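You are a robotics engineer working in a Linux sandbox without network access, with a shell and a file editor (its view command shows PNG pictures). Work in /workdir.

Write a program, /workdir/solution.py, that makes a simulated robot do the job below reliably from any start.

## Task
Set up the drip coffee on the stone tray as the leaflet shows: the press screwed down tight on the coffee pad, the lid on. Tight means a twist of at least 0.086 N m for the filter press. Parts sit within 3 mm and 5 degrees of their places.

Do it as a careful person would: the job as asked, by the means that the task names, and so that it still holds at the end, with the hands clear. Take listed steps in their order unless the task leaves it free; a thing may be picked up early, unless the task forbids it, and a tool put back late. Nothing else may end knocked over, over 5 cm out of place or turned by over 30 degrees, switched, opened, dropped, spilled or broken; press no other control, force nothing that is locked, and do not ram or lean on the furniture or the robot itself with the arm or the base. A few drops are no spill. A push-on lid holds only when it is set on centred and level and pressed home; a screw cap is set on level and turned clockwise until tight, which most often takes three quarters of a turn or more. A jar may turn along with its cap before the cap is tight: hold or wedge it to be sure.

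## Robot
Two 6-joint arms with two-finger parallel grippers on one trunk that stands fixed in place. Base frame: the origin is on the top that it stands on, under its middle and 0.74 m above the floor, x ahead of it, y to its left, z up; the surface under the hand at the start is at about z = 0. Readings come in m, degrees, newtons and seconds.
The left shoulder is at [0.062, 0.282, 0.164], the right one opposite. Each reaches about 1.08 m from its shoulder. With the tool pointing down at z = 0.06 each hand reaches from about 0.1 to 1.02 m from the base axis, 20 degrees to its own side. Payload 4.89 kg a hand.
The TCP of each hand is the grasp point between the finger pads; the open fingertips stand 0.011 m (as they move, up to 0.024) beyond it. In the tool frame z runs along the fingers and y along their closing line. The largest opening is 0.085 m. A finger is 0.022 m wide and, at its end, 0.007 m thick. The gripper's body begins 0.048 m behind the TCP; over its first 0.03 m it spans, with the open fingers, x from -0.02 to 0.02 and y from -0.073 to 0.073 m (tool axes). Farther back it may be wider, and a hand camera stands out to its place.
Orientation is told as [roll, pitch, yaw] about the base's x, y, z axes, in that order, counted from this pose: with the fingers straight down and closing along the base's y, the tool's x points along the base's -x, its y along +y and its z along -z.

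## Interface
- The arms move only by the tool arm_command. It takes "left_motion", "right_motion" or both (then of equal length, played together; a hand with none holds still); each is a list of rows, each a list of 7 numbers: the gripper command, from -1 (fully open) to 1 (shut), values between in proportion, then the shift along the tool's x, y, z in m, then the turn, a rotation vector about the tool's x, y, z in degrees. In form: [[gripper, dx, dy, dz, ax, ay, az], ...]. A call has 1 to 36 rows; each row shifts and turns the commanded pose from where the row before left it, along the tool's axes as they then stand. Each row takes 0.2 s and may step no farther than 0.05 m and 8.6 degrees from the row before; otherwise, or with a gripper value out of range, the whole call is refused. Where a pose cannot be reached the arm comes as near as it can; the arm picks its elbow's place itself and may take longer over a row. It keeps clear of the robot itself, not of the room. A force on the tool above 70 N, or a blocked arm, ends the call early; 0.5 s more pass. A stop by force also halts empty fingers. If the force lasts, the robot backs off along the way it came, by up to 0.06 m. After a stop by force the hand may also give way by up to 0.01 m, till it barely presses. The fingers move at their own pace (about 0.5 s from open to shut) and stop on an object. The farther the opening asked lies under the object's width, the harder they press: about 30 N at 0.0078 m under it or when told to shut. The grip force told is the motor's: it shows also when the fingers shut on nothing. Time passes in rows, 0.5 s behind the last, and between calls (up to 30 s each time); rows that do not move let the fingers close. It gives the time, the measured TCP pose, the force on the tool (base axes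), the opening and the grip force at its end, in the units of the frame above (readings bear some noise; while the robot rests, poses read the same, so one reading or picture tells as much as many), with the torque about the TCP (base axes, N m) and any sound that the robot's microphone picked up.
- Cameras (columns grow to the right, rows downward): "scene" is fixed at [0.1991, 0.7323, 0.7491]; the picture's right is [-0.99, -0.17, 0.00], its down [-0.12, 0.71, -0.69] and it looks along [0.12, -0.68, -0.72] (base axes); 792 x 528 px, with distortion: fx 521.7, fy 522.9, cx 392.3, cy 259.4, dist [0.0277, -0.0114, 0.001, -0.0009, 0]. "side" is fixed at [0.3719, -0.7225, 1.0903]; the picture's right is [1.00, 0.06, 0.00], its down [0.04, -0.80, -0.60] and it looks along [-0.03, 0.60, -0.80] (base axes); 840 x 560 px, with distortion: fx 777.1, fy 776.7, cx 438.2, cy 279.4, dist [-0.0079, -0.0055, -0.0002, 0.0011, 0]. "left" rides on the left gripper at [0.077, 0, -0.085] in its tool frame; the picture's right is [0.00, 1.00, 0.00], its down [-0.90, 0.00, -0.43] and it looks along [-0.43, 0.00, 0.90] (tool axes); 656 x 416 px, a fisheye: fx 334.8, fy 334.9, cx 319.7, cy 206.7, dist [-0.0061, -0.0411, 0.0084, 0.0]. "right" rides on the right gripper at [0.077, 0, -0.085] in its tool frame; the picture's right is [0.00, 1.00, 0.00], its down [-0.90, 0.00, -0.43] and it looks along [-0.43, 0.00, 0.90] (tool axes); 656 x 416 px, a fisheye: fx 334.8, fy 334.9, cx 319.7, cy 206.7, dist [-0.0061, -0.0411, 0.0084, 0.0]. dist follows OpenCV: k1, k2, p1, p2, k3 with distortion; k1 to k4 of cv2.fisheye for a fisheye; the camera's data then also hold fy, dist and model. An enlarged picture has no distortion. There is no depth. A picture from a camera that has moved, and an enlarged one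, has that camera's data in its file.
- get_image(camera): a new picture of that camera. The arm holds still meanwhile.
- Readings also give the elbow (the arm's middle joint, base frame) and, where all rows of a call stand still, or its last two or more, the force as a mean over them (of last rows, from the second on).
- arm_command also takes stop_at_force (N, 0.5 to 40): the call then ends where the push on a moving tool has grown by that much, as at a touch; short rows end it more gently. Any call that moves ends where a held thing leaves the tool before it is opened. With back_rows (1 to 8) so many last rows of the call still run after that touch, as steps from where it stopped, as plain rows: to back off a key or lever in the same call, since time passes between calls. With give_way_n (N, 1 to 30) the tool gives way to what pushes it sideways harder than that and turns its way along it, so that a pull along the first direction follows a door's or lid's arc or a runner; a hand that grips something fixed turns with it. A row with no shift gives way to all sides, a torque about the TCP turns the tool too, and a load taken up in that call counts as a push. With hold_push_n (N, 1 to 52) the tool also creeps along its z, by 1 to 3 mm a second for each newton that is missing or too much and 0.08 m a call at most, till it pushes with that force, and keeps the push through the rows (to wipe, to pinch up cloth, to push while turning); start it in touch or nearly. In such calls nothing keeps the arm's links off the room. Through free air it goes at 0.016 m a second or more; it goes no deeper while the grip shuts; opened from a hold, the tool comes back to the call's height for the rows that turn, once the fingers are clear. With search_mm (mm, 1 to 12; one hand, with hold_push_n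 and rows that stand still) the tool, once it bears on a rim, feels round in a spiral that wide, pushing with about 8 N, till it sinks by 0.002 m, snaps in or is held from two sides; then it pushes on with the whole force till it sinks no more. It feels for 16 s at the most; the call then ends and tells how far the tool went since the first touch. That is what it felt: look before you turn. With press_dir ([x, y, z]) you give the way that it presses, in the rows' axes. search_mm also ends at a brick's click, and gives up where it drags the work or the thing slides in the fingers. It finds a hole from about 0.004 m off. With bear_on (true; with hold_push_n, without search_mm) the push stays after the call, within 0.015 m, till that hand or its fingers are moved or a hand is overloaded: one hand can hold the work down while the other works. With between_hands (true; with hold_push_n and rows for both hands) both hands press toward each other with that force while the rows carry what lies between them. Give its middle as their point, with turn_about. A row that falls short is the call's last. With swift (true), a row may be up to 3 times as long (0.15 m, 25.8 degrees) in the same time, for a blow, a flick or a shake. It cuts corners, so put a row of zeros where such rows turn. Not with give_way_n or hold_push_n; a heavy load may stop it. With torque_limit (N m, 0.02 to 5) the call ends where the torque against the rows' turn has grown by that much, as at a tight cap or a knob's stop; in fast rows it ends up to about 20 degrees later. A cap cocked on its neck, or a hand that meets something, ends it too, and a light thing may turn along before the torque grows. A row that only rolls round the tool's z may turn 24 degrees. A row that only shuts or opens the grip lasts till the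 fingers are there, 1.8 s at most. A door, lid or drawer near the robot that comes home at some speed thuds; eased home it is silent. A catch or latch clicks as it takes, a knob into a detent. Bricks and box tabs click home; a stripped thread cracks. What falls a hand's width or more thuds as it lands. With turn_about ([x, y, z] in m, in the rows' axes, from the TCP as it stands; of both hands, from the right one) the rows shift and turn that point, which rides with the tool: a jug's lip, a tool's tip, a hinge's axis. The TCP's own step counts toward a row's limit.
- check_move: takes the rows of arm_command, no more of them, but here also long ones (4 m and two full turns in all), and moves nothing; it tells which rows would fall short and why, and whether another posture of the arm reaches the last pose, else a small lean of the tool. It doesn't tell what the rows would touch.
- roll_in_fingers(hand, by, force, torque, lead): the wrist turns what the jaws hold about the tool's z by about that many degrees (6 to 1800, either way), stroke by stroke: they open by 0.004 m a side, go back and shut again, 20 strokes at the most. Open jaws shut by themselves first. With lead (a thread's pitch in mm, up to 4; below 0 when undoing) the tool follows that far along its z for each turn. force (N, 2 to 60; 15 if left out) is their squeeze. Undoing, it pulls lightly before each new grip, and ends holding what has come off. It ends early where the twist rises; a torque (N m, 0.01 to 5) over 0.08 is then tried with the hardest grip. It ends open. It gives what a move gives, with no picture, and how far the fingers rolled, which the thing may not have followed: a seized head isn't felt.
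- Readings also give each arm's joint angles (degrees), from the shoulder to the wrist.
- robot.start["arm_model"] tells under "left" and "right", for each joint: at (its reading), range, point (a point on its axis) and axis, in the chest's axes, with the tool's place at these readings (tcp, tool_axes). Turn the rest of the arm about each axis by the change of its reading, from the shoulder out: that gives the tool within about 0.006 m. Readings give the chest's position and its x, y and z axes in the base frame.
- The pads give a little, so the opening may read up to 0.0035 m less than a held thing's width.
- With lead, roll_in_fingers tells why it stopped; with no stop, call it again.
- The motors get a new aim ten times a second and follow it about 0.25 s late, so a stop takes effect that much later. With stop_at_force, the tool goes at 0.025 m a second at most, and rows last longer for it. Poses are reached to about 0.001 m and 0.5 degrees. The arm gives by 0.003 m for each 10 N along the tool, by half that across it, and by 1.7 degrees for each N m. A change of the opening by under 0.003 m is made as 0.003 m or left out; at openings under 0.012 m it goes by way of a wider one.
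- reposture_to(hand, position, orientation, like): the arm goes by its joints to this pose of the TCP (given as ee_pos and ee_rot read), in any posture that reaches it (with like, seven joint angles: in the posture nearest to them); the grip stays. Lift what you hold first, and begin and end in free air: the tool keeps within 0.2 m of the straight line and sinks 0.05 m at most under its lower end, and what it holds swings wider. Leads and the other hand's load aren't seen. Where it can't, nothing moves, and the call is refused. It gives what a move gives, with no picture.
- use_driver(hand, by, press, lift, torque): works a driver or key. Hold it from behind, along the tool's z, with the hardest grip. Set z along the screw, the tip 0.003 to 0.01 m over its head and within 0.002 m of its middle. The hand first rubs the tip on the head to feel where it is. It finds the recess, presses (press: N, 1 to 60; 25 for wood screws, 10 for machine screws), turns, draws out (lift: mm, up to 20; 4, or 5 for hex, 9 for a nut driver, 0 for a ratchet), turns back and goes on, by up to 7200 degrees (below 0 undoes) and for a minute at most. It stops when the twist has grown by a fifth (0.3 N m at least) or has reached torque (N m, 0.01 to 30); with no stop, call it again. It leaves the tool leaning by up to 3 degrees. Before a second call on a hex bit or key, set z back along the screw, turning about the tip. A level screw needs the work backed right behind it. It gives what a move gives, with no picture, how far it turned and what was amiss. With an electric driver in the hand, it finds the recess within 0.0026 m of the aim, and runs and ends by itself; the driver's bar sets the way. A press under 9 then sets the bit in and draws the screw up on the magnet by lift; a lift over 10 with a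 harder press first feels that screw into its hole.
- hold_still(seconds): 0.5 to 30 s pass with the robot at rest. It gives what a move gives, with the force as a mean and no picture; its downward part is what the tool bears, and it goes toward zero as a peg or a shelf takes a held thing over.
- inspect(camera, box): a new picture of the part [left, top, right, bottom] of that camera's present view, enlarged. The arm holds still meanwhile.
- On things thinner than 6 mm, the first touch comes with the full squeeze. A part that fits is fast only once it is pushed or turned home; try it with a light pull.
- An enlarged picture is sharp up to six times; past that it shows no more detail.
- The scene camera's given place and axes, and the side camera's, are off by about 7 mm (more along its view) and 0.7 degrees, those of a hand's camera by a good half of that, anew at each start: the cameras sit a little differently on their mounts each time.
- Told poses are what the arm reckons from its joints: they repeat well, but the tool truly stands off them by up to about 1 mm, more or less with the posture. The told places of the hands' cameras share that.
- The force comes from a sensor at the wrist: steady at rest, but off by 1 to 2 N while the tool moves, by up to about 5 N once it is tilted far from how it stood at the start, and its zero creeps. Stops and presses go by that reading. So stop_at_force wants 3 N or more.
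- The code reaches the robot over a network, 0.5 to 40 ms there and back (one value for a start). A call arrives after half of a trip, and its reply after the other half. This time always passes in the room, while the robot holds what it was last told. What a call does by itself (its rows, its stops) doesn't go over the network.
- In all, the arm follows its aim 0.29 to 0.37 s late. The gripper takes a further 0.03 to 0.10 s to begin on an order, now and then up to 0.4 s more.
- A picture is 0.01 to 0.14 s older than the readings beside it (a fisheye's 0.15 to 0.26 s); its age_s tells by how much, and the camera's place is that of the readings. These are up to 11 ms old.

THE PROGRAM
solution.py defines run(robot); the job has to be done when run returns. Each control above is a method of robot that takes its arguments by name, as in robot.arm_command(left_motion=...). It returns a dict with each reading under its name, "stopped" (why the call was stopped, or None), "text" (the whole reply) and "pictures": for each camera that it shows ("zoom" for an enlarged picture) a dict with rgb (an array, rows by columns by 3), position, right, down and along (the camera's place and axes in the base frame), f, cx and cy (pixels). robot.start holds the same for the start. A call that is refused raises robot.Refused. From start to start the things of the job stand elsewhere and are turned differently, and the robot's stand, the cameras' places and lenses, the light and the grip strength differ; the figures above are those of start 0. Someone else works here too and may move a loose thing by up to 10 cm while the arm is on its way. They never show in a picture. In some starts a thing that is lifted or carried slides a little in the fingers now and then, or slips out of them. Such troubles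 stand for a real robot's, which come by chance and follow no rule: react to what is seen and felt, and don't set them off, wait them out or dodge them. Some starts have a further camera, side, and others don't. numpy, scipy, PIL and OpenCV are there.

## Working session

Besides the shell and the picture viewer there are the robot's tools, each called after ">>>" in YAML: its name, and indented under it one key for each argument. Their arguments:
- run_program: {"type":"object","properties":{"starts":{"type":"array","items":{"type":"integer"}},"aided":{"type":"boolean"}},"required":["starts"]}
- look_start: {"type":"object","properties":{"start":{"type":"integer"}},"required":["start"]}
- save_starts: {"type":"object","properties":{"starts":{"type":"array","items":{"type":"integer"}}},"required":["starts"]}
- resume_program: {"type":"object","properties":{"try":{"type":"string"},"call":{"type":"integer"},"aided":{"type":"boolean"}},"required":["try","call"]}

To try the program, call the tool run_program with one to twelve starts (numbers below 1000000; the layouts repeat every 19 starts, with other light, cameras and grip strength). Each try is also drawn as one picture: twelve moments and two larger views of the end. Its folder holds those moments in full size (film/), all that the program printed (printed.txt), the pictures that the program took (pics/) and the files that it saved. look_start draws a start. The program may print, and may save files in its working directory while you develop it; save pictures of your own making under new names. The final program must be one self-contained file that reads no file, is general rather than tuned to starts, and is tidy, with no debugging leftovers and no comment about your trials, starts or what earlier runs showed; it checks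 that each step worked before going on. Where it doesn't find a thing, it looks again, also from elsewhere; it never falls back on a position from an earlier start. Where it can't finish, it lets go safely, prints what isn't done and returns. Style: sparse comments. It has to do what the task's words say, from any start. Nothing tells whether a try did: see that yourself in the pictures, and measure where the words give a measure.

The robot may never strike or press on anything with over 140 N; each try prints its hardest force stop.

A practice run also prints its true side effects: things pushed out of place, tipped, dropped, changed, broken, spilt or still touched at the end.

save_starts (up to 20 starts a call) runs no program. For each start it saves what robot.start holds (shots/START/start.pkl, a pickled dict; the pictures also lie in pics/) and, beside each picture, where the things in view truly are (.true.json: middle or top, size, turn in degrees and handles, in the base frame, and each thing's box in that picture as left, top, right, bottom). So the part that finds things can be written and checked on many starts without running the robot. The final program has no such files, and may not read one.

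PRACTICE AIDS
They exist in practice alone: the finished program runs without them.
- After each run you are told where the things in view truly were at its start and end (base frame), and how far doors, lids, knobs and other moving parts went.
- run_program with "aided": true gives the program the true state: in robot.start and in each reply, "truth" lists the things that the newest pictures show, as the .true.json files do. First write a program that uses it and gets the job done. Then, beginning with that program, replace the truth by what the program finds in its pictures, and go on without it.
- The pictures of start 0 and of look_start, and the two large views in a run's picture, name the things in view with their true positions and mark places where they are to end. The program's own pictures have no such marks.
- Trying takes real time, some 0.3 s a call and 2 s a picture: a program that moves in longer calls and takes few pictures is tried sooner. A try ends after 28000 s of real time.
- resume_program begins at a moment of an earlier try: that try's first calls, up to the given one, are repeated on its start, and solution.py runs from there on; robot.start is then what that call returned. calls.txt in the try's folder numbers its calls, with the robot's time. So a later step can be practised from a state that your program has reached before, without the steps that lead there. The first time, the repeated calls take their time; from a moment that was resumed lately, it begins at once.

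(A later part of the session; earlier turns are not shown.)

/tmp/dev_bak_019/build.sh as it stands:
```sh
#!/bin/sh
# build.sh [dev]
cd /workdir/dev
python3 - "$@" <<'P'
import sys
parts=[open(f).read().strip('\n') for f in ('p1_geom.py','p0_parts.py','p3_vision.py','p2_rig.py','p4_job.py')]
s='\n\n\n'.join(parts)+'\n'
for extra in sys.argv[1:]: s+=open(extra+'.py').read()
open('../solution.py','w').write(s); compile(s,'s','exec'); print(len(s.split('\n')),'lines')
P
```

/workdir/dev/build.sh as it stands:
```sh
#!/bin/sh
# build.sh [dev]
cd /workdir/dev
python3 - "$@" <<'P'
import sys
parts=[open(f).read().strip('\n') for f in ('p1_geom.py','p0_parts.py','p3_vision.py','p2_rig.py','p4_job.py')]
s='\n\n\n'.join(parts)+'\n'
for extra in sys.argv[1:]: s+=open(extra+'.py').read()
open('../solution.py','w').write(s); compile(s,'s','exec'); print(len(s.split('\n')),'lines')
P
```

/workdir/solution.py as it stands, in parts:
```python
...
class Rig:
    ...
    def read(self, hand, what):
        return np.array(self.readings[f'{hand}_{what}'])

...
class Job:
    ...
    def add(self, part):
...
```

>>> run_program:
  starts: [340,333,344,345,346,347,348,349,350,351,352,353]
  aided: true

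```text
start 340: the program ran to its end; ended at 602 s after 409 calls; force stops 0; side effects: none; picture: runs/039_start340/film.png
truly, at the start (base frame, m): stone tray middle [0.328, 0.123, 0.01], turned -89.0 degrees; warming bowl middle [0.332, 0.363, 0.025], turned 87.0 degrees; coffee glass middle [0.153, 0.183, 0.043], turned -157.0 degrees; filter plate middle [0.246, 0.542, 0.009], turned 46.0 degrees; filter chamber middle [0.356, -0.132, 0.029], turned 146.0 degrees; coffee pad middle [0.173, 0.345, 0.007], turned -156.0 degrees; filter lid middle [0.246, -0.11, 0.019], turned -90.0 degrees; filter press middle [0.472, 0.153, 0.023], turned -28.0 degrees; leaflet middle [0.637, 0.185, 0.133], turned -94.0 degrees
truly, at the end (base frame, m): stone tray middle [0.328, 0.123, 0.01], turned -89.0 degrees; warming bowl middle [0.327, 0.124, 0.039], turned 58.0 degrees; coffee glass middle [0.326, 0.124, 0.068], turned -145.0 degrees; filter plate middle [0.327, 0.123, 0.112], turned -41.0 degrees; filter chamber middle [0.327, 0.123, 0.134], turned 91.0 degrees; coffee pad middle [0.326, 0.123, 0.122], turned -161.0 degrees; filter lid middle [0.328, 0.123, 0.175], turned -79.0 degrees; filter press middle [0.327, 0.123, 0.152], turned -33.0 degrees
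the drip coffee is set up

start 333: the program ran to its end; ended at 591 s after 418 calls; force stops 0; side effects: none; picture: runs/039_start333/film.png
truly, at the start (base frame, m): stone tray middle [0.253, 0.189, 0.01], turned -166.0 degrees; warming bowl middle [0.366, 0.357, 0.025], turned -178.0 degrees; coffee glass middle [0.429, 0.184, 0.043], turned 52.0 degrees; filter plate middle [0.357, 0.496, 0.009], turned -65.0 degrees; filter chamber middle [0.309, -0.096, 0.029], turned -33.0 degrees; coffee pad middle [0.186, 0.364, 0.007], turned -59.0 degrees; filter lid middle [0.221, 0.009, 0.019], turned 91.0 degrees; filter press middle [0.454, 0.072, 0.023], turned -179.0 degrees; leaflet middle [0.641, 0.235, 0.133], turned -91.0 degrees
truly, at the end (base frame, m): stone tray middle [0.253, 0.189, 0.01], turned -166.0 degrees; warming bowl middle [0.254, 0.19, 0.039], turned 157.0 degrees; coffee glass middle [0.254, 0.189, 0.068], turned 47.0 degrees; filter plate middle [0.253, 0.19, 0.112], turned -133.0 degrees; filter chamber middle [0.252, 0.189, 0.134], turned 15.0 degrees; coffee pad middle [0.252, 0.189, 0.122], turned -68.0 degrees; filter lid middle [0.253, 0.189, 0.175], turned 126.0 degrees; filter press middle [0.252, 0.189, 0.152], turned -170.0 degrees
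the drip coffee is set up

start 344: the program ran to its end; ended at 603 s after 418 calls; force stops 0; side effects: none; picture: runs/039_start344/film.png
truly, at the start (base frame, m): stone tray middle [0.247, 0.211, 0.01], turned 104.0 degrees; warming bowl middle [0.423, 0.323, 0.025], turned -97.0 degrees; coffee glass middle [0.273, -0.034, 0.043], turned -45.0 degrees; filter plate middle [0.234, 0.415, 0.009], turned 167.0 degrees; filter chamber middle [0.4, -0.206, 0.029], turned 104.0 degrees; coffee pad middle [0.453, 0.197, 0.007], turned -114.0 degrees; filter lid middle [0.444, 0.102, 0.019], turned 157.0 degrees; filter press middle [0.367, -0.112, 0.023], turned -172.0 degrees; leaflet middle [0.624, 0.13, 0.133], turned -90.0 degrees
truly, at the end (base frame, m): stone tray middle [0.247, 0.211, 0.01], turned 104.0 degrees; warming bowl middle [0.248, 0.21, 0.039], turned 107.0 degrees; coffee glass middle [0.248, 0.211, 0.068], turned -22.0 degrees; filter plate middle [0.249, 0.211, 0.112], turned 170.0 degrees; filter chamber middle [0.248, 0.211, 0.134], turned 104.0 degrees; coffee pad middle [0.248, 0.211, 0.122], turned -93.0 degrees; filter lid middle [0.248, 0.211, 0.175], turned 160.0 degrees; filter press middle [0.248, 0.211, 0.152], turned -143.0 degrees
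the drip coffee is set up

start 345: the program ran to its end; ended at 603 s after 440 calls; force stops 0; side effects: none; picture: runs/039_start345/film.png
truly, at the start (base frame, m): stone tray middle [0.335, 0.016, 0.01], turned -78.0 degrees; warming bowl middle [0.354, 0.246, 0.025], turned -109.0 degrees; coffee glass middle [0.143, -0.063, 0.043], turned -176.0 degrees; filter plate middle [0.441, 0.407, 0.009], turned -102.0 degrees; filter chamber middle [0.268, -0.229, 0.029], turned -110.0 degrees; coffee pad middle [0.481, -0.066, 0.007], turned -73.0 degrees; filter lid middle [0.466, -0.147, 0.019], turned 83.0 degrees; filter press middle [0.193, 0.058, 0.023], turned 46.0 degrees; leaflet middle [0.635, 0.014, 0.133], turned -92.0 degrees
truly, at the end (base frame, m): stone tray middle [0.335, 0.016, 0.01], turned -78.0 degrees; warming bowl middle [0.336, 0.016, 0.039], turned -129.0 degrees; coffee glass middle [0.335, 0.016, 0.068], turned -156.0 degrees; filter plate middle [0.336, 0.016, 0.112], turned -165.0 degrees; filter chamber middle [0.337, 0.016, 0.134], turned -78.0 degrees; coffee pad middle [0.337, 0.016, 0.122], turned -77.0 degrees; filter lid middle [0.337, 0.015, 0.175], turned 85.0 degrees; filter press middle [0.337, 0.016, 0.152], turned 58.0 degrees
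the drip coffee is set up

start 346: the program ran to its end; ended at 626 s after 423 calls; force stops 0; side effects: none; picture: runs/039_start346/film.png
truly, at the start (base frame, m): stone tray middle [0.216, 0.09, 0.01], turned 96.0 degrees; warming bowl middle [0.442, 0.228, 0.025], turned -80.0 degrees; coffee glass middle [0.25, -0.195, 0.043], turned -110.0 degrees; filter plate middle [0.289, 0.357, 0.009], turned -92.0 degrees; filter chamber middle [0.475, -0.357, 0.029], turned -6.0 degrees; coffee pad middle [0.379, -0.142, 0.007], turned -75.0 degrees; filter lid middle [0.174, -0.312, 0.019], turned 131.0 degrees; filter press middle [0.068, -0.121, 0.023], turned 147.0 degrees; leaflet middle [0.635, -0.019, 0.133], turned -85.0 degrees
truly, at the end (base frame, m): stone tray middle [0.216, 0.09, 0.01], turned 96.0 degrees; warming bowl middle [0.216, 0.091, 0.039], turned -123.0 degrees; coffee glass middle [0.216, 0.091, 0.068], turned -94.0 degrees; filter plate middle [0.215, 0.092, 0.112], turned -137.0 degrees; filter chamber middle [0.216, 0.091, 0.134], turned 98.0 degrees; coffee pad middle [0.216, 0.092, 0.122], turned -41.0 degrees; filter lid middle [0.216, 0.091, 0.175], turned 168.0 degrees; filter press middle [0.216, 0.091, 0.152], turned 134.0 degrees
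the drip coffee is set up

start 347: the program ran to its end; ended at 643 s after 433 calls; force stops 0; side effects: none; picture: runs/039_start347/film.png
truly, at the start (base frame, m): stone tray middle [0.079, 0.156, 0.01], turned -8.0 degrees; warming bowl middle [0.262, 0.298, 0.025], turned -100.0 degrees; coffee glass middle [0.104, -0.001, 0.043], turned 94.0 degrees; filter plate middle [0.264, 0.086, 0.009], turned 154.0 degrees; filter chamber middle [0.066, -0.138, 0.029], turned -20.0 degrees; coffee pad middle [0.369, -0.025, 0.007], turned 39.0 degrees; filter lid middle [0.223, -0.19, 0.019], turned 72.0 degrees; filter press middle [0.192, -0.031, 0.023], turned -75.0 degrees; leaflet middle [0.542, 0.111, 0.133], turned -93.0 degrees
truly, at the end (base frame, m): stone tray middle [0.079, 0.156, 0.01], turned -8.0 degrees; warming bowl middle [0.079, 0.156, 0.039], turned -148.0 degrees; coffee glass middle [0.079, 0.156, 0.068], turned 106.0 degrees; filter plate middle [0.079, 0.156, 0.112], turned 146.0 degrees; filter chamber middle [0.078, 0.156, 0.134], turned -7.0 degrees; coffee pad middle [0.078, 0.157, 0.122], turned 70.0 degrees; filter lid middle [0.078, 0.155, 0.175], turned 83.0 degrees; filter press middle [0.078, 0.156, 0.152], turned -53.0 degrees
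the glass is not between the fingers
the drip coffee is set up

start 348: the program ran to its end; ended at 715 s after 480 calls; force stops 0; side effects: none; picture: runs/039_start348/film.png
truly, at the start (base frame, m): stone tray middle [0.391, 0.293, 0.01], turned -152.0 degrees; warming bowl middle [0.116, 0.201, 0.025], turned 47.0 degrees; coffee glass middle [0.448, -0.025, 0.043], turned -70.0 degrees; filter plate middle [0.425, 0.487, 0.009], turned -61.0 degrees; filter chamber middle [0.315, -0.239, 0.029], turned -94.0 degrees; coffee pad middle [0.221, 0.389, 0.007], turned 177.0 degrees; filter lid middle [0.335, 0.084, 0.019], turned -167.0 degrees; filter press middle [0.232, 0.127, 0.023], turned -5.0 degrees; leaflet middle [0.649, 0.105, 0.133], turned -89.0 degrees
truly, at the end (base frame, m): stone tray middle [0.391, 0.293, 0.01], turned -152.0 degrees; warming bowl middle [0.391, 0.293, 0.039], turned 76.0 degrees; coffee glass middle [0.392, 0.294, 0.068], turned -43.0 degrees; filter plate middle [0.392, 0.292, 0.112], turned -96.0 degrees; filter chamber middle [0.391, 0.292, 0.134], turned 29.0 degrees; coffee pad middle [0.391, 0.292, 0.122], turned 168.0 degrees; filter lid middle [0.392, 0.292, 0.175], turned -137.0 degrees; filter press middle [0.391, 0.292, 0.152], turned -13.0 degrees
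no hand can get at the press
the drip coffee is set up

start 349: the program ran to its end; ended at 600 s after 419 calls; force stops 0; side effects: none; picture: runs/039_start349/film.png
truly, at the start (base frame, m): stone tray middle [0.263, 0.246, 0.01], turned 164.0 degrees; warming bowl middle [0.446, 0.411, 0.025], turned 180.0 degrees; coffee glass middle [0.214, -0.099, 0.043], turned 104.0 degrees; filter plate middle [0.246, 0.554, 0.009], turned -138.0 degrees; filter chamber middle [0.343, -0.145, 0.029], turned -143.0 degrees; coffee pad middle [0.289, 0.43, 0.007], turned 177.0 degrees; filter lid middle [0.526, -0.076, 0.019], turned 50.0 degrees; filter press middle [0.254, 0.081, 0.023], turned 155.0 degrees; leaflet middle [0.627, 0.271, 0.133], turned -91.0 degrees
truly, at the end (base frame, m): stone tray middle [0.263, 0.246, 0.01], turned 164.0 degrees; warming bowl middle [0.263, 0.246, 0.039], turned 23.0 degrees; coffee glass middle [0.263, 0.247, 0.068], turned 149.0 degrees; filter plate middle [0.264, 0.248, 0.112], turned 165.0 degrees; filter chamber middle [0.263, 0.247, 0.134], turned 164.0 degrees; coffee pad middle [0.263, 0.247, 0.122], turned 177.0 degrees; filter lid middle [0.263, 0.247, 0.175], turned 74.0 degrees; filter press middle [0.263, 0.247, 0.152], turned 162.0 degrees
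the drip coffee is set up

start 350: the program ran to its end; ended at 649 s after 441 calls; force stops 0; side effects: none; picture: runs/039_start350/film.png
truly, at the start (base frame, m): stone tray middle [0.35, 0.087, 0.01], turned -92.0 degrees; warming bowl middle [0.434, 0.3, 0.025], turned 163.0 degrees; coffee glass middle [0.38, -0.129, 0.043], turned -12.0 degrees; filter plate middle [0.207, 0.497, 0.009], turned -95.0 degrees; filter chamber middle [0.491, -0.197, 0.029], turned 96.0 degrees; coffee pad middle [0.137, 0.252, 0.007], turned 41.0 degrees; filter lid middle [0.218, -0.127, 0.019], turned -178.0 degrees; filter press middle [0.207, 0.094, 0.023], turned 101.0 degrees; leaflet middle [0.636, 0.122, 0.133], turned -87.0 degrees
truly, at the end (base frame, m): stone tray middle [0.35, 0.087, 0.01], turned -92.0 degrees; warming bowl middle [0.35, 0.087, 0.039], turned 132.0 degrees; coffee glass middle [0.351, 0.087, 0.068], turned -2.0 degrees; filter plate middle [0.351, 0.087, 0.112], turned -106.0 degrees; filter chamber middle [0.35, 0.087, 0.134], turned 87.0 degrees; coffee pad middle [0.35, 0.086, 0.122], turned 11.0 degrees; filter lid middle [0.35, 0.086, 0.175], turned -152.0 degrees; filter press middle [0.35, 0.087, 0.152], turned 83.0 degrees
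the drip coffee is set up

start 351: the program ran to its end; ended at 606 s after 408 calls; force stops 0; side effects: none; picture: runs/039_start351/film.png
truly, at the start (base frame, m): stone tray middle [0.27, 0.117, 0.01], turned 163.0 degrees; warming bowl middle [0.305, 0.307, 0.025], turned 168.0 degrees; coffee glass middle [0.243, -0.176, 0.043], turned 53.0 degrees; filter plate middle [0.26, 0.436, 0.009], turned -167.0 degrees; filter chamber middle [0.095, -0.046, 0.029], turned 83.0 degrees; coffee pad middle [0.154, 0.272, 0.007], turned -71.0 degrees; filter lid middle [0.226, -0.033, 0.019], turned 89.0 degrees; filter press middle [0.087, -0.181, 0.023], turned -163.0 degrees; leaflet middle [0.536, 0.178, 0.133], turned -88.0 degrees
truly, at the end (base frame, m): stone tray middle [0.27, 0.117, 0.01], turned 163.0 degrees; warming bowl middle [0.268, 0.117, 0.039], turned 151.0 degrees; coffee glass middle [0.269, 0.117, 0.068], turned 76.0 degrees; filter plate middle [0.269, 0.117, 0.112], turned 174.0 degrees; filter chamber middle [0.269, 0.118, 0.134], turned 164.0 degrees; coffee pad middle [0.269, 0.117, 0.122], turned -79.0 degrees; filter lid middle [0.269, 0.117, 0.175], turned 112.0 degrees; filter press middle [0.269, 0.118, 0.152], turned -120.0 degrees
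the drip coffee is set up

start 352: the program ran to its end; ended at 720 s after 483 calls; force stops 0; side effects: none; picture: runs/039_start352/film.png
truly, at the start (base frame, m): stone tray middle [0.253, 0.189, 0.01], turned -166.0 degrees; warming bowl middle [0.366, 0.357, 0.025], turned -178.0 degrees; coffee glass middle [0.429, 0.183, 0.043], turned 52.0 degrees; filter plate middle [0.357, 0.496, 0.009], turned -65.0 degrees; filter chamber middle [0.309, -0.096, 0.029], turned -33.0 degrees; coffee pad middle [0.186, 0.364, 0.007], turned -59.0 degrees; filter lid middle [0.221, 0.009, 0.019], turned 91.0 degrees; filter press middle [0.454, 0.072, 0.023], turned -179.0 degrees; leaflet middle [0.641, 0.235, 0.133], turned -91.0 degrees
truly, at the end (base frame, m): stone tray middle [0.253, 0.189, 0.01], turned -166.0 degrees; warming bowl middle [0.253, 0.189, 0.039], turned 143.0 degrees; coffee glass middle [0.254, 0.189, 0.068], turned 47.0 degrees; filter plate middle [0.254, 0.19, 0.112], turned -134.0 degrees; filter chamber middle [0.253, 0.19, 0.134], turned 14.0 degrees; coffee pad middle [0.253, 0.19, 0.122], turned -68.0 degrees; filter lid middle [0.254, 0.19, 0.175], turned 125.0 degrees; filter press middle [0.253, 0.19, 0.152], turned -166.0 degrees
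the fingers met something on their way to the bowl
the part slipped out of the left hand
the drip coffee is set up

start 353: the program ran to its end; ended at 721 s after 475 calls; force stops 0; side effects: none; picture: runs/039_start353/film.png
truly, at the start (base frame, m): stone tray middle [0.352, 0.162, 0.01], turned 89.0 degrees; warming bowl middle [0.347, 0.373, 0.025], turned 138.0 degrees; coffee glass middle [0.334, -0.151, 0.043], turned -169.0 degrees; filter plate middle [0.348, 0.529, 0.009], turned -169.0 degrees; filter chamber middle [0.281, -0.011, 0.029], turned -79.0 degrees; coffee pad middle [0.181, 0.153, 0.007], turned -126.0 degrees; filter lid middle [0.164, -0.153, 0.019], turned 58.0 degrees; filter press middle [0.115, 0.065, 0.023], turned 137.0 degrees; leaflet middle [0.612, 0.198, 0.133], turned -83.0 degrees
truly, at the end (base frame, m): stone tray middle [0.352, 0.162, 0.01], turned 89.0 degrees; warming bowl middle [0.352, 0.163, 0.039], turned 109.0 degrees; coffee glass middle [0.352, 0.163, 0.068], turned 115.0 degrees; filter plate middle [0.353, 0.163, 0.112], turned 123.0 degrees; filter chamber middle [0.353, 0.162, 0.134], turned -91.0 degrees; coffee pad middle [0.353, 0.161, 0.122], turned -117.0 degrees; filter lid middle [0.354, 0.162, 0.175], turned 108.0 degrees; filter press middle [0.353, 0.162, 0.152], turned 170.0 degrees
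the part slipped out of the left hand
the drip coffee is set up
```

```bash
cd /workdir && dev/build.sh && wc solution.py && awk 'length>120' solution.py | head && (python3 -m pyflakes solution.py 2>&1 | head) ; grep -n '#' solution.py | head -80
```

```text
1677 lines
 1676 10027 82882 solution.py
python3.13: No module named pyflakes
19:# ---------------------------------------------------------------- frames
87:# ---------------------------------------------------------------- the robot's build
195:# ---------------------------------------------------------------- the parts, in millimetres
208:    seat: float  # height of its foot in the finished stack
211:    rims: list  # the round edges that show from afar
212:    details: list  # those that show only from close by
213:    patch: tuple  # radius and height at which its colour is read
214:    tint: tuple  # brightness, redness and blueness there, against the table's
215:    pinch: tuple = (0, 0)  # the fingertips' distance from the axis, and their height
216:    jaws: tuple = (0, 0, 0, 0)  # opening: coming, asked for, holding, letting go
218:    dark: tuple = ()  # corners of the black pieces that show how it is turned
262:        self.enough = 0.38 if wall else 0.55  # the share of its contour that has to be seen
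286:# ---------------------------------------------------------------- pictures
370:# ---------------------------------------------------------------- round things
471:    # The second term brings out holes that glare has nearly washed out.
589:# ---------------------------------------------------------------- the table from above
650:# ---------------------------------------------------------------- parts in any position
652:TWIST = 0.02  # the weight of an edge's direction against its place
701:            # Edges that all run one way count for little: any straight line would do for a circle seen edge-on.
720:# ---------------------------------------------------------------- moving
805:                # A stop makes both arms' measured poses their commanded ones.
874:# ---------------------------------------------------------------- keeping clear
876:CRUISE = 0.1  # on its way the hand and its load stay above all that stands on the table
877:FENCE_GAP, FENCE_TOP = 0.025, 0.41  # a fence runs along the table's left edge
1026:# ---------------------------------------------------------------- the job
1031:TIGHT, FIRM = 0.12, 0.2  # N m: the least twist that is accepted, and the one aimed at
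1032:SCREWED_DOWN = 25.5 * MM  # the press's foot above the chamber's, at most
1033:PLAY = 2.5 * MM  # how far the chamber slides before the glass follows
1078:    # -------- looking
1249:    # -------- picking and placing
1406:    # -------- mishaps
1483:    # -------- the steps
1543:    # -------- screwing
1621:            # Beyond their play, plate and glass were dragged along: a shrinking circle brings each to the middle.
```

```bash
cd /workdir && cp solution.py dev/sol_v2.py && python3 - <<'E'
import ast,re
src=open('solution.py').read()
t=ast.parse(src)
names=set()
for n in ast.walk(t):
    if isinstance(n,(ast.FunctionDef,ast.ClassDef)): names.add(n.name)
    if isinstance(n,ast.Import):
        for a in n.names: names.add(a.asname or a.name)
    if isinstance(n,ast.ImportFrom):
        for a in n.names: names.add(a.asname or a.name)
for n in t.body:
    if isinstance(n,ast.Assign):
        for x in ast.walk(n.targets[0]):
            if isinstance(x,ast.Name): names.add(x.id)
for n in sorted(names):
    if len(re.findall(r'\b'+re.escape(n)+r'\b',src))<2: print('unused',n)
for f in ast.walk(t):
    if isinstance(f,ast.FunctionDef):
        st={x.id for x in ast.walk(f) if isinstance(x,ast.Name) and isinstance(x.ctx,ast.Store)}
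        ld={x.id for x in ast.walk(f) if isinstance(x,ast.Name) and isinstance(x.ctx,ast.Load)}
        u=st-ld-{'_'}
        if u: print(f.name,u)
        u={a.arg for a in f.args.args}-ld-{'self','_'}
        if u: print('arg',f.name,u)
print(re.findall(r'.*(?:open\(|truth|pickle|print\().*',src))
E
sed -n 1026,1677p solution.py
```

```text
unused __post_init__
take_hold {'above'}
['                print(trouble)', "        print('the drip coffee is set up')", "        print(f'{trouble}; not done:', ', '.join(undone + ['screwing down the press'] * (not job.tight)))"]
# ---------------------------------------------------------------- the job

VANTAGES = [(0.3, 0.32, -90), (0.38, 0.36, 0), (0.38, 0.06, 0), (0.3, 0.06, -90)]
RING_VIEWS = [(-110, 0, 0.215), (-60, 28, 0.25), (-30, 0, 0.3), (40, 0, 0.215), (60, 28, 0.25), (110, 0, 0.215),
              (0, 25, 0.3), (150, 0, 0.25), (0, -15, 0.3), (-150, 0, 0.25), (75, 0, 0.3), (-75, 0, 0.3)]
TIGHT, FIRM = 0.12, 0.2  # N m: the least twist that is accepted, and the one aimed at
SCREWED_DOWN = 25.5 * MM  # the press's foot above the chamber's, at most
PLAY = 2.5 * MM  # how far the chamber slides before the glass follows


def base_of(part):
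    """The part that this one is centred on."""
    return STACK[min(STACK.index(part) - 1, STACK.index(CHAMBER))]


def grasp_on(part, side=1, lean=0):
    """The tool's pose in the part's frame, before any turn about the part's axis."""
    reach, height = part.pinch
    tips = shift(0, side * reach, height) @ DOWN @ turn(x=side * part.roll) @ turn(y=lean)
    return tips @ shift(z=-fingertip(part.jaws[2]))


def askew(chamber, tray):
    """The turn that would bring the chamber's knobs in line with the tray."""
    return wrap(yaw_of(tray) - yaw_of(chamber), 180)


def yaws_for(part):
    """How the hand may be turned against the part: the knobs and the wing narrow the choice."""
    if part is CHAMBER:
        return [end + aside for end in (0, 180) for aside in range(-40, 41, 20)]
    return (0, 180) if part is PRESS else range(0, 360, 15)


def straight_on(hand, point):
    """The tool's yaw above this point with the last joint in the middle of its range."""
    x, y = (point[:2] - SHOULDER[:2] * [1, SIDE[hand]])
    return np.degrees(np.arctan2(y, x) + SIDE[hand] * np.arcsin(min(1, ASIDE / np.hypot(x, y))))


class Job:
    def __init__(self, robot):
        self.rig, self.room = Rig(robot), Room()
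        self.planner = Planner(self.rig, self.room)
        self.places = self.room.places
        self.stacked = [TRAY]
        self.hand = 'left'
        self.view = None
        self.oriented = self.tight = self.in_line = False
        self.failures = 0
        self.holders = []

    # -------- looking

    def overlook(self, hand, vantages, height=0.45):
        views = []
        for x, y, yaw in vantages:
            if self.planner.work_at(hand, looking_at((x, y, 0), yaw, CAMERA_SLANT, height)):
                self.hand = hand
                views.append(self.rig.picture(hand))
        return views

    def survey(self, attempt):
        """Views of the whole table, from a little elsewhere with each attempt."""
        dx, dy, turned = [(0, 0, 0), (-0.09, 0.07, 25), (0.04, -0.08, -30)][attempt % 3]
        views = []
        for hand in (self.hand, OTHER[self.hand]):
            side = SIDE[hand]
            views += self.overlook(hand, [(x + dx, 0.05 + side * (y + dy), side * (yaw + turned))
                                          for x, y, yaw in VANTAGES])
        return views

    def is_free(self, spot, without):
        """Whether a part could be at this spot, given where the others are."""
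        return self.room.could_stand(spot) and all(
            apart(spot, at) > other.radius + 0.015 for other, at in self.places.items() if other not in without)

    def spot_parts(self, views, parts):
        """Notes where the views show those parts standing; returns the ones found."""
        found = find_parts(views, parts, lambda spot: self.is_free(spot, parts)) if views else {}
        for part, pose in found.items():
            turned = squared_up(views, pose) if part is TRAY else None
            self.places[part] = pose if turned is None else turned
        return found

    def get_bearings(self):
        for hand in SIDE:
            self.rig.go(hand, raised(self.rig.aim[hand], 0.38), 1)
        views = []
        for attempt in range(3):
            views += self.survey(attempt)
            if views:
                self.room.table_edge = find_table_edge(views) or self.room.table_edge
                self.room.leaflet = find_leaflet(views)
            if self.room.leaflet is not None and TRAY in self.spot_parts(views, STACK):
                break
        else:
            raise Lost('the tray or the leaflet was not found')
        first = self.hand
        self.calibrate(first)
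        ring_at = self.places[TRAY]
        self.calibrate(OTHER[first])
        if apart(ring_at, self.places[TRAY]) < 0.003:
            self.rig.offset[self.hand] = shift(*(ring_at - self.places[TRAY])[:3, 3])
            self.rig.aim[self.hand] = self.rig.pose(self.hand)
            self.places[TRAY] = ring_at
        self.spot_parts(views, STACK[1:])
        self.oriented = True

    def calibrate(self, hand):
        """Finds how the hand's camera really sits by looking at the tray's ring from all round."""
        for attempt in range(1, 5):
            tray, sightings = self.places[TRAY], []
            centre = apply(tray, [0, 0, TRAY.height])
            for yaw, pitch, distance in RING_VIEWS:
                pose = looking_at(centre, straight_on(hand, centre) + yaw, pitch, distance, 22)
                if len(sightings) < 6 and self.planner.work_at(hand, pose):
                    self.hand = hand
                    view = self.rig.picture(hand, apply(tray, outline(TRAY, 0.02)))
                    seen, share = locate(view, TRAY, tray, 0.025, 0.012, 2)
                    if share < 0.7:
                        self.spot_parts(self.survey(attempt), STACK)
                        break
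                    sightings.append((view, seen))
            if len(sightings) >= 4:
                mount, centre, miss = mount_from(sightings)
                if miss < 1.5 * MM:
                    self.rig.mount[hand][:] = mount
                    self.places[TRAY] = upright(*centre, 0, yaw_of(tray))
                    return
        raise Trouble(f'the {hand} camera could not be checked against the tray')

    def sweeps(self, part):
        """Views round the part's last place, then of the whole table, with the parts to look for in them."""
        if part in self.places:
            x, y = self.places[part][:2, 3]
            ahead = straight_on(self.hand, self.places[part][:3, 3])
            near = [(x + 0.05, y, ahead), (x - 0.04, y + 0.06, ahead + 70), (x - 0.04, y - 0.06, ahead - 70)]
            yield self.overlook(self.hand, near, 0.4), [part]
        for attempt in range(3):
            yield self.survey(attempt), STACK[len(self.stacked):]

    def leads(self, part):
        """Places where the part may be, in any position, on the table or on the tray."""
        if part in self.places:
            yield self.places[part]
        for views, parts in self.sweeps(part):
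            if part in self.spot_parts(views, parts):
                yield self.places[part]
            for shape in shapes_of(part) if views else ():
                fits = likely_poses(views, shape, (0, TRAY_SIZE[2]), lambda spot: self.is_free(spot, [part]), 300)
                poses = [pose for _, pose in fits]
                yield from islice((pose for i, pose in enumerate(poses)
                                   if all(apart(pose, other) > 0.05 for other in poses[:i])), 2)

    def examine(self, part, lead):
        """Looks at a place from four sides; returns the part's pose there, or None."""
        def is_possible(spot):
            buried = apart(spot, self.places[TRAY]) < 0.04 and spot[2, 3] < self.stacked[-1].seat - 0.01
            return not buried and self.is_free(spot, [part, *self.stacked])

        middle = apply(lead, [0, 0, part.height / 2])
        box = middle + list(product((-0.065, 0.065), (-0.065, 0.065), (-0.03, 0.03)))
        views = []
        for hand, turned in product((self.hand, OTHER[self.hand]), (-135, -45, 45, 135, 0, 90, -90)):
            pose = looking_at(middle, straight_on(hand, middle) + turned, -16, 0.29, 15)
            if len(views) < 4 and self.planner.work_at(hand, pose):
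                self.hand = hand
                views.append(self.rig.picture(hand, box))
        levels = {0, TRAY_SIZE[2] / 2, TRAY_SIZE[2], GLASS.seat, round(lead[2, 3], 2)}
        fits = [(*fit, shape) for shape in shapes_of(part) if len(views) > 1
                for fit in likely_poses(views, shape, levels, is_possible, 40)]
        share, pose, shape = max(fits, key=lambda fit: fit[0], default=(0, None, None))
        return levelled(part, pose) if fits and share > shape.enough else None

    def search(self, part):
        for lead in self.leads(part):
            pose = self.examine(part, lead)
            if pose is not None:
                self.places[part] = pose
                return
        raise Lost(f'the {part.name} was not found')

    def look(self, hand, part, guess, span=0.012, lift=0.002, tilt=2, twist=90):
        """The part's pose from a close picture, or None if it isn't seen near the guess."""
        self.view = self.rig.picture(hand, apply(guess, outline(part, span + 0.003)))
        return self.measure(part, guess, span, lift, tilt, twist)

    def measure(self, part, guess, span=0.012, lift=0.004, tilt=4, twist=90):
        pose, share = locate(self.view, part, guess, span, lift, tilt)
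        if share < (0.25 if part is BOWL else 0.38):
            return None
        shows_yaw = part is CHAMBER or part is PRESS and self.rig.opening(self.hand) > 0.012
        turned = turned_to_match(self.view, part, pose, twist) if shows_yaw else None
        return pose if turned is None else turned

    def look_down(self, hand, part, slant=25):
        """Goes above a part of the stack and measures it anew."""
        guess = upright(*self.places[part][:2, 3], part.seat, yaw_of(self.places[part]))
        top = np.r_[guess[:2, 3], max(part.seat + part.height, self.stack_top())]
        yaw = yaw_of(self.rig.aim[hand] @ DOWN) if self.rig.aim[hand][2, 3] < 0.45 else straight_on(hand, top)
        for turned in (0, 45, -45, 90, -90, 135, -135):
            if self.planner.bring(hand, looking_at(top, yaw + turned, 0, 0.17, slant)):
                pose = self.look(hand, part, guess, 0.012, 0.002, 4)
                if pose is not None:
                    self.places[part] = levelled(part, pose)
                    return self.places[part]
        return None

    def stack_top(self):
        return max(part.seat + part.height for part in self.stacked)

    def check_tray(self):
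        """Measures from above how the tray is turned."""
        x, y = self.places[TRAY][:2, 3]
        for hand, turned in product((self.hand, OTHER[self.hand]), (0, 60, -60)):
            views = self.overlook(hand, [(x, y, straight_on(hand, np.array([x, y])) + turned)], 0.5)
            pose = squared_up(views, self.places[TRAY])
            if pose is not None:
                self.places[TRAY] = pose
                return
        raise Trouble("the tray's edges were not seen")

    # -------- picking and placing

    def whim(self, *option):
        """A little chance among the costs, so that a step that has failed is tried another way."""
        return Random(f'{self.failures} {option}').uniform(0, 1.5 * self.failures)

    def target(self, part):
        """Where the part belongs: on the one below it, drawn a little toward the tray's axis."""
        base, tray = self.places[base_of(part)], self.places[TRAY]
        nudge = (tray - base)[:2, 3] / 2 if base_of(part) is not CHAMBER else np.zeros(2)
        nudge *= min(1, 0.6 * MM / (np.linalg.norm(nudge) + 1e-9))
        return upright(*(base[:2, 3] + nudge), base[2, 3] + part.seat - base_of(part).seat, yaw_of(tray))

    def over(self, part, target, held):
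        """The tool's poses for setting a part down: aside for a look, above the target, and down."""
        down = target @ inverse(held)
        above = shift(z=max(self.stack_top() - target[2, 3], 0) + 0.012) @ down
        aside = shift(*(0.7 * (target[:3, 3] - apply(down, CAMERA_AT))[:2]), 0.008) @ above
        if part is PAD:
            tips = apply(down, [[x, 0, fingertip(part.jaws[2])] for x in (0.011, -0.011)])
            down = shift(z=max(0, self.stack_top() + 2 * MM - tips[:, 2].min())) @ down
        return raised(aside, above[2, 3]), raised(above, down[2, 3] + 0.015), down

    def placings(self, hand, part, held):
        """The turns about the stack's axis with which the hand can set the part down, best first."""
        options, target = [], self.target(part)
        for yaw in range(0, 360, 180 if part is CHAMBER else 20):
            aside, above, down = self.over(part, target @ turn(z=yaw), held)
            gap = min(self.planner.clearance(hand, down, part.jaws[3], without=[part, *self.stacked[1:]]),
                      *(self.planner.clearance(hand, pose, part.jaws[2], (part, held), [part, *self.stacked])
                        for pose in (aside, above)))
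            if gap > 0:
                options.append((self.planner.effort(hand, down) - 300 * min(gap, 0.02), yaw))
        return [yaw for _, yaw in sorted(options)]

    def grasps(self, part):
        """The ways to take the part, best first, as hand, pose above it and pose on it."""
        options, place = [], self.places[part]
        for leans in ((0,), (12, -12), (25, -25)):
            for hand, side, lean in product(SIDE, (1, -1) if part.pinch[0] else (1,), leans):
                grasp = grasp_on(part, side, lean)
                cost = abs(lean) / 4 + (hand != self.hand)
                cost += 0 if self.placings(hand, part, inverse(grasp)) else 30
                for yaw in yaws_for(part):
                    on = place @ turn(z=yaw) @ grasp
                    back = max(part.height - part.pinch[1] + 0.04, CRUISE + 0.03 - on[2, 3])
                    above = shift(*back * place[:3, 2]) @ on
                    without = [part, *self.stacked[1:]] if apart(place, self.places[TRAY]) < 0.015 else [part]
                    gap = min(self.planner.clearance(hand, pose, part.jaws[0], without=without)
                              for pose in (on, blend(on, above, 0.4), above))
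                    if gap > -0.005:
                        effort = self.planner.effort(hand, above) + self.whim(hand, side, lean, yaw)
                        effort += abs(wrap(yaw, 180)) / 10 if part is CHAMBER else 0
                        options.append((cost + effort - 400 * min(gap, 0.015), hand, above, on))
            options.sort(key=lambda option: option[0])
            if len(options) > 3 and options[3][0] < 0:
                break
        return [option[1:] for option in options]

    def approach(self, part):
        """Brings a hand above the part and makes sure that the part is there."""
        looked_from = None
        for _ in range(6):
            if part in FALLEN and tilt_of(self.places[part]) > 50:
< truncated lines 291-356 >
...t(part) @ turn(z=yaw), held)):
                break
        else:
            raise Trouble(f'the {hand} hand cannot bring the {part.name} to its place')
        pose = self.look(hand, base, self.places[base])
        if pose is not None:
            self.places[base] = levelled(base, pose)
        if base in (BOWL, GLASS, PLATE) and (pose is None or self.fault(base) > 0.9):
            self.stacked.remove(base)
        if pose is None or base not in self.stacked:
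            raise Trouble(f'the {base.name} is not where it was')
        target = self.target(part) @ turn(z=yaw)
        for _ in range(4):
            above = self.over(part, target, held)[1]
            rig.go(hand, above, 0.3)
            held = self.check_load(hand)
            _, better, down = self.over(part, target, held)
            if strides(line(above, better), 0.003, 3) > 1:
                continue
            rig.go(hand, better, 0.1)
            rig.feel(hand, shift(z=MM if part is PLATE else -1.5 * MM) @ down, 3, 0.013)
            if rig.pose(hand)[2, 3] < down[2, 3] + (7 if part is PRESS else 2.5) * MM:
                break
        else:
            raise Trouble(f'the {part.name} does not go down into its place')
        self.places[part], planner.load[hand] = target, None
        self.let_go(hand, part)

    # -------- mishaps

    def landings(self, hand, part, held):
        """The tool's poses that set a load on a free spot of the table, with its tilt; the most upright first."""
        spots = sorted(product(np.arange(0.2, 0.5, 0.04), np.arange(-0.36, 0.37, 0.04)), key=lambda spot: abs(
            spot[1]) / 10 - min(0.12, self.room.gap(np.array([[*spot, 0.01, 0]]), [part])))
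        for tilt in range(0, 50, 8):
            down = shift(z=part.radius * np.sin(np.radians(tilt))) @ turn(y=tilt) @ inverse(held)
            balls = moved_balls(down, hand_balls(0.07))
            short = max(0, 0.003 - (balls[:, 2] - balls[:, 3]).min())
            for spot, yaw in product(spots[:10] * bool(short < 0.008), range(0, 360, 30)):
                pose = upright(*spot, short, yaw) @ down
                if min(self.planner.clearance(hand, pose @ shift(z=-back), 0.07, without=[part])
                       for back in (0, 0.06)) > 0.012:
                    yield tilt, pose

    def put_aside(self, hand):
        """Sets the load on a free spot; failing that, on whatever is under it."""
        rig, (part, held) = self.rig, self.planner.load[hand]
        for _, down in islice(self.landings(hand, part, held), 30):
            if self.planner.work_at(hand, shift(z=CRUISE + 0.03) @ down, down):
                break
        else:
            down = shift(z=-(rig.aim[hand] @ held)[2, 3]) @ rig.aim[hand]
        rig.feel(hand, shift(z=-MM) @ down, 4, 0.008)
        self.note_release(hand)
        rig.grip(hand, min(OPEN, rig.opening(hand) + 0.016))
        rig.go(hand, rig.aim[hand] @ shift(z=-0.06), 0.25)

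    def note_release(self, hand):
        part, held = self.planner.load[hand]
        self.places[part], self.planner.load[hand] = upright(*(self.rig.pose(hand) @ held)[:2, 3]), None

    def hoists(self, part):
        """The ways to take a fallen part, best first: the hand leans over its top, to turn it upright."""
        options, place, waist = [], self.places[part], FALLEN[part].waist
        for hand, lean, camera in product(SIDE, (45, 35, 25, 12, 0), (0, 180)):
            tips = place @ shift(z=waist.height) @ turn(y=lean - tilt_of(place)) @ turn(z=camera) @ DOWN
            on = tips @ shift(z=0.009 - fingertip(2 * waist.radius))
            gap = min(self.planner.clearance(hand, on @ shift(z=-back), 2 * waist.radius + 0.014, without=[part])
                      for back in (0, 0.04, 0.08))
            if gap > -0.012:
                for tilt, _ in islice(self.landings(hand, part, inverse(on) @ place), 1):
                    cost = (tilt + abs(lean - 40)) / 10 + self.planner.effort(hand, on) + self.whim(hand, lean, camera)
                    options.append((cost - 400 * min(gap, 0.015), hand, on))
        return [option[1:] for option in sorted(options, key=lambda option: option[0])]

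    def stand_up(self, part):
        rig, width = self.rig, 2 * FALLEN[part].waist.radius
        for hand, on in self.hoists(part):
            if self.planner.work_at(hand, on @ shift(z=-0.08), on):
                break
        else:
            raise Trouble(f'no hand can get at the fallen {part.name}')
        self.hand = hand
        rig.grip(hand, width + 0.014)
        if rig.feel(hand, on) and np.linalg.norm((rig.pose(hand) - on)[:3, 3]) > 0.005:
            raise Trouble(f'the fingers met something on their way to the fallen {part.name}')
        if abs(rig.grip(hand, width + part.jaws[1] - part.jaws[2]) - width) > 0.006:
            raise Trouble(f'the fingers did not close on the fallen {part.name}')
        self.planner.load[hand] = part, inverse(rig.pose(hand)) @ self.places.pop(part)
        self.planner.rise(hand, rig.aim[hand][2, 3] + CRUISE + 0.03)
        self.put_aside(hand)

    def recover(self):
        """Lifts the hands and empties them without dropping anything."""
        rig, load = self.rig, self.planner.load
        rig.rest(1)
        for hand in SIDE:
            if load[hand] and rig.is_empty(hand):
                self.note_release(hand)
            if not load[hand] and rig.aim[hand][2, 3] < 0.25:
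                rig.grip(hand, min(OPEN, rig.opening(hand) + 0.012))
            self.planner.rise(hand, 0.25)
            if load[hand]:
                self.put_aside(hand)

    # -------- the steps

    def fault(self, part):
        """How far the part is from its place, as a share of what the task allows."""
        pose, target = self.places[part], self.target(part)
        faults = [apart(pose, target) / 0.003, abs(pose[2, 3] - target[2, 3]) / 0.003, tilt_of(pose) / 5]
        if part is CHAMBER:
            faults.append(abs(askew(pose, target)) / 5)
        return max(faults)

    def is_home(self, part):
        """Looks whether the part sits in its place. The pad and the press settle only with the screwing."""
        if part not in self.places or apart(self.places[part], self.target(part)) > 0.03:
            return False
        self.places[part] = self.target(part)
        inside = part in (PAD, PRESS)
        allowed = 2 if inside else 0.65 if self.failures < 5 and part is not LID else 0.9
        return self.look_down(self.hand, part, 5 if inside else 25) is not None and self.fault(part) < allowed

    def add(self, part):
        if part is CHAMBER:
            self.check_tray()
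        if not (self.failures and self.is_home(part)):
            if self.failures or part not in self.places:
                self.search(part)
            self.set_down(self.pick_up(part))
            if not self.is_home(part):
                raise Trouble(f'the {part.name} did not come to rest in its place')
        self.stacked.append(part)

    def next_step(self):
        part = STACK[len(self.stacked)]
        if not self.oriented:
            return 'surveying the table', self.get_bearings
        if part is LID and not self.tight:
            return 'screwing down the press', self.screw_press
        if part is LID and not self.in_line:
            return 'lining up the chamber', self.straighten
        return f'placing the {part.name}', lambda: self.add(part)

    def build(self):
        """Takes the steps in the leaflet's order, repeating those that fail."""
        tries, troubled = Counter(), False
        while LID not in self.stacked:
            name, step = self.next_step()
            self.failures = tries[name]
            tries[name] += 1
            if self.failures > 7:
                raise Trouble(f'{name} failed too often')
            try:
                if troubled:
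                    self.recover()
                step()
                troubled = False
            except Lost:
                raise
            except Trouble as trouble:
                print(trouble)
                troubled = True

    # -------- screwing

    def holds(self):
        """Ways to hold the chamber from the side, best first, with the turning hand's lowest yaw."""
        options, yaws = [], np.arange(-180, 180, 15)
        inside = [PLATE, CHAMBER, PAD, PRESS]
        for holder in SIDE:
            turner = OTHER[holder]
            tools = [upright(*self.places[PRESS][:3, 3], yaw) @ grasp_on(PRESS) for yaw in yaws]
            alone = [self.planner.clearance(turner, tool, 0.034, without=inside) for tool in tools]
            sweep = [arm_balls(turner, tool, 0.034)[8:] if gap > 0 else None for tool, gap in zip(tools, alone)]
            for end, aside, dip, camera in product((0, 180), range(-32, 33, 8), (0, 8, 16), (1, -1)):
                hold = (self.places[CHAMBER] @ shift(z=0.04) @ turn(z=end + aside) @ DOWN
                        @ turn(y=camera * (90 - dip)) @ shift(z=-0.007))
                gap = min(self.planner.clearance(holder, hold @ shift(z=-back), OPEN, without=inside)
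                          for back in (0, 0.06))
                if gap > 0:
                    balls = arm_balls(holder, hold, 0.06)
                    gaps = [-1 if arm is None else min(free, ball_gap(balls, arm), ball_gap(balls[-20:], arm) - 0.028)
                            for arm, free in zip(sweep, alone)]
                    windows = [np.roll(gaps, -i)[:13].min() for i in range(len(yaws))]
                    if max(windows) > 0:
                        cost = abs(aside) / 20 + self.planner.effort(holder, hold) / 2 + self.whim(end, aside, dip)
                        cost += 4 * self.holders.count(holder) - 400 * (min(gap, 0.02) + min(max(windows), 0.02))
                        options.append((cost, holder, hold, yaws[np.argmax(windows)]))
        return [option[1:] for option in sorted(options, key=lambda option: option[0])]

    def screw_press(self):
        """One hand holds the chamber, which would otherwise turn along, and the other turns the press."""
        rig = self.rig
        self.look_inside()
        for holder, hold, low in self.holds():
            if self.planner.work_at(holder, hold @ shift(z=-0.06), hold):
                break
        else:
            raise Trouble('no hand can hold the chamber')
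        self.hand = OTHER[holder]
        self.holders.append(holder)
        rig.grip(holder, OPEN)
        try:
            if rig.feel(holder, hold):
                raise Trouble('the fingers met something on their way to the chamber')
            if abs(rig.grip(holder, CHAMBER.jaws[1]) - CHAMBER.jaws[2]) > 0.004:
                raise Trouble('the fingers did not close on the chamber')
            if self.look_down(self.hand, PRESS, 5) is None:
                raise Trouble('the press was not seen in the chamber')
            self.turn_press(self.hand, low)
            self.tight = True
        finally:
            rig.grip(holder, OPEN)
            with suppress(Trouble):
                self.planner.draw_back(self.hand)
            rig.feel(holder, hold @ shift(z=-0.06), 10)

    def look_inside(self):
        """Measures the chamber and the press in it."""
        self.planner.park(OTHER[self.hand])
        chamber = self.look_down(self.hand, CHAMBER, 5)
        press = None if chamber is None else self.measure(PRESS, upright(*chamber[:2, 3], PRESS.seat - MM))
        if press is None:
            raise Trouble('the press was not seen in the chamber')
        self.places[PRESS] = levelled(PRESS, press)

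    def straighten(self):
        """Slides and turns the chamber into line if the screwing has moved it."""
        rig, tray = self.rig, self.places[TRAY]
        for slack in np.minimum(2, 1 + (self.failures + np.arange(4)) / 4):
            self.look_inside()
            chamber = self.places[CHAMBER]
            if (self.places[PRESS] - chamber)[2, 3] > SCREWED_DOWN:
                self.tight = False
                raise Trouble('the press did not go down on the pad')
            if apart(chamber, tray) < 1.2 * MM * slack and abs(askew(chamber, tray)) < 2 * slack:
                self.in_line = True
                return
            hand = self.take_hold(CHAMBER)
            chamber = self.places[CHAMBER]
            home = upright(*tray[:2, 3], 0, askew(chamber, tray)) @ shift(*-chamber[:2, 3]) @ rig.aim[hand]
            # Beyond their play, plate and glass were dragged along: a shrinking circle brings each to the middle.
            rows = 70 if apart(chamber, tray) > PLAY else 0
            way = [shift(*turn(z=45 * row)[:2, 0] * row * 0.055 * MM) @ home for row in range(rows, -1, -1)]
            rig.send(hand, spaced(line(rig.aim[hand], way[0]), MM, 2) + way, True)
            self.let_go(hand, CHAMBER)
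        raise Trouble('the chamber does not stay in line')

    def turn_press(self, hand, low):
        """Turns the press by half turns, with the tool's yaw between low + 180 and low, until it is tight."""
        rig, press = self.rig, self.places[PRESS]
        left = (yaw_of(press) - low) % 180
        on = upright(*press[:3, 3], low + left) @ grasp_on(PRESS)
        if not self.planner.bring(hand, shift(z=0.045) @ on, on):
            raise Trouble('no hand can get at the press')
        try:
            rig.grip(hand, 0.034)
            rig.feel(hand, on)
            for _ in range(14):
                zero = rig.read(hand, 'torque')[2]
                if abs(rig.grip(hand, 0) - PRESS.jaws[2]) > 0.003:
                    raise Trouble("the fingers did not close on the press's wing")
                rig.send(hand, [rig.aim[hand] @ shift(z=MM)], True)
                while left > 1:
                    turned, snug = rig.roll(hand, left, 12, torque_limit=TIGHT)
                    left -= turned
                    for needed in (FIRM, FIRM, FIRM, TIGHT) * snug:
                        left -= rig.roll(hand, 4, 2)[0]
                        rig.rest()
                        if rig.read(hand, 'torque')[2] - zero > needed:
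                            return
                rig.grip(hand, 0.034)
                rig.send(hand, [rig.aim[hand] @ shift(z=-MM)], True)
                left -= rig.roll(hand, -180, 23)[0]
            raise Trouble('the press turns without getting tight')
        finally:
            rig.grip(hand, 0.034)
            rig.go(hand, shift(z=0.06) @ rig.aim[hand], 0.25)

    def withdraw(self):
        with suppress(Trouble):
            self.recover()
        for hand in SIDE:
            with suppress(Trouble):
                self.planner.park(hand)


def run(robot):
    job = Job(robot)
    try:
        job.build()
        print('the drip coffee is set up')
    except (Trouble, robot.Refused) as trouble:
        undone = [f'placing the {part.name}' for part in STACK if part not in job.stacked]
        print(f'{trouble}; not done:', ', '.join(undone + ['screwing down the press'] * (not job.tight)))
    finally:
        job.withdraw()
```

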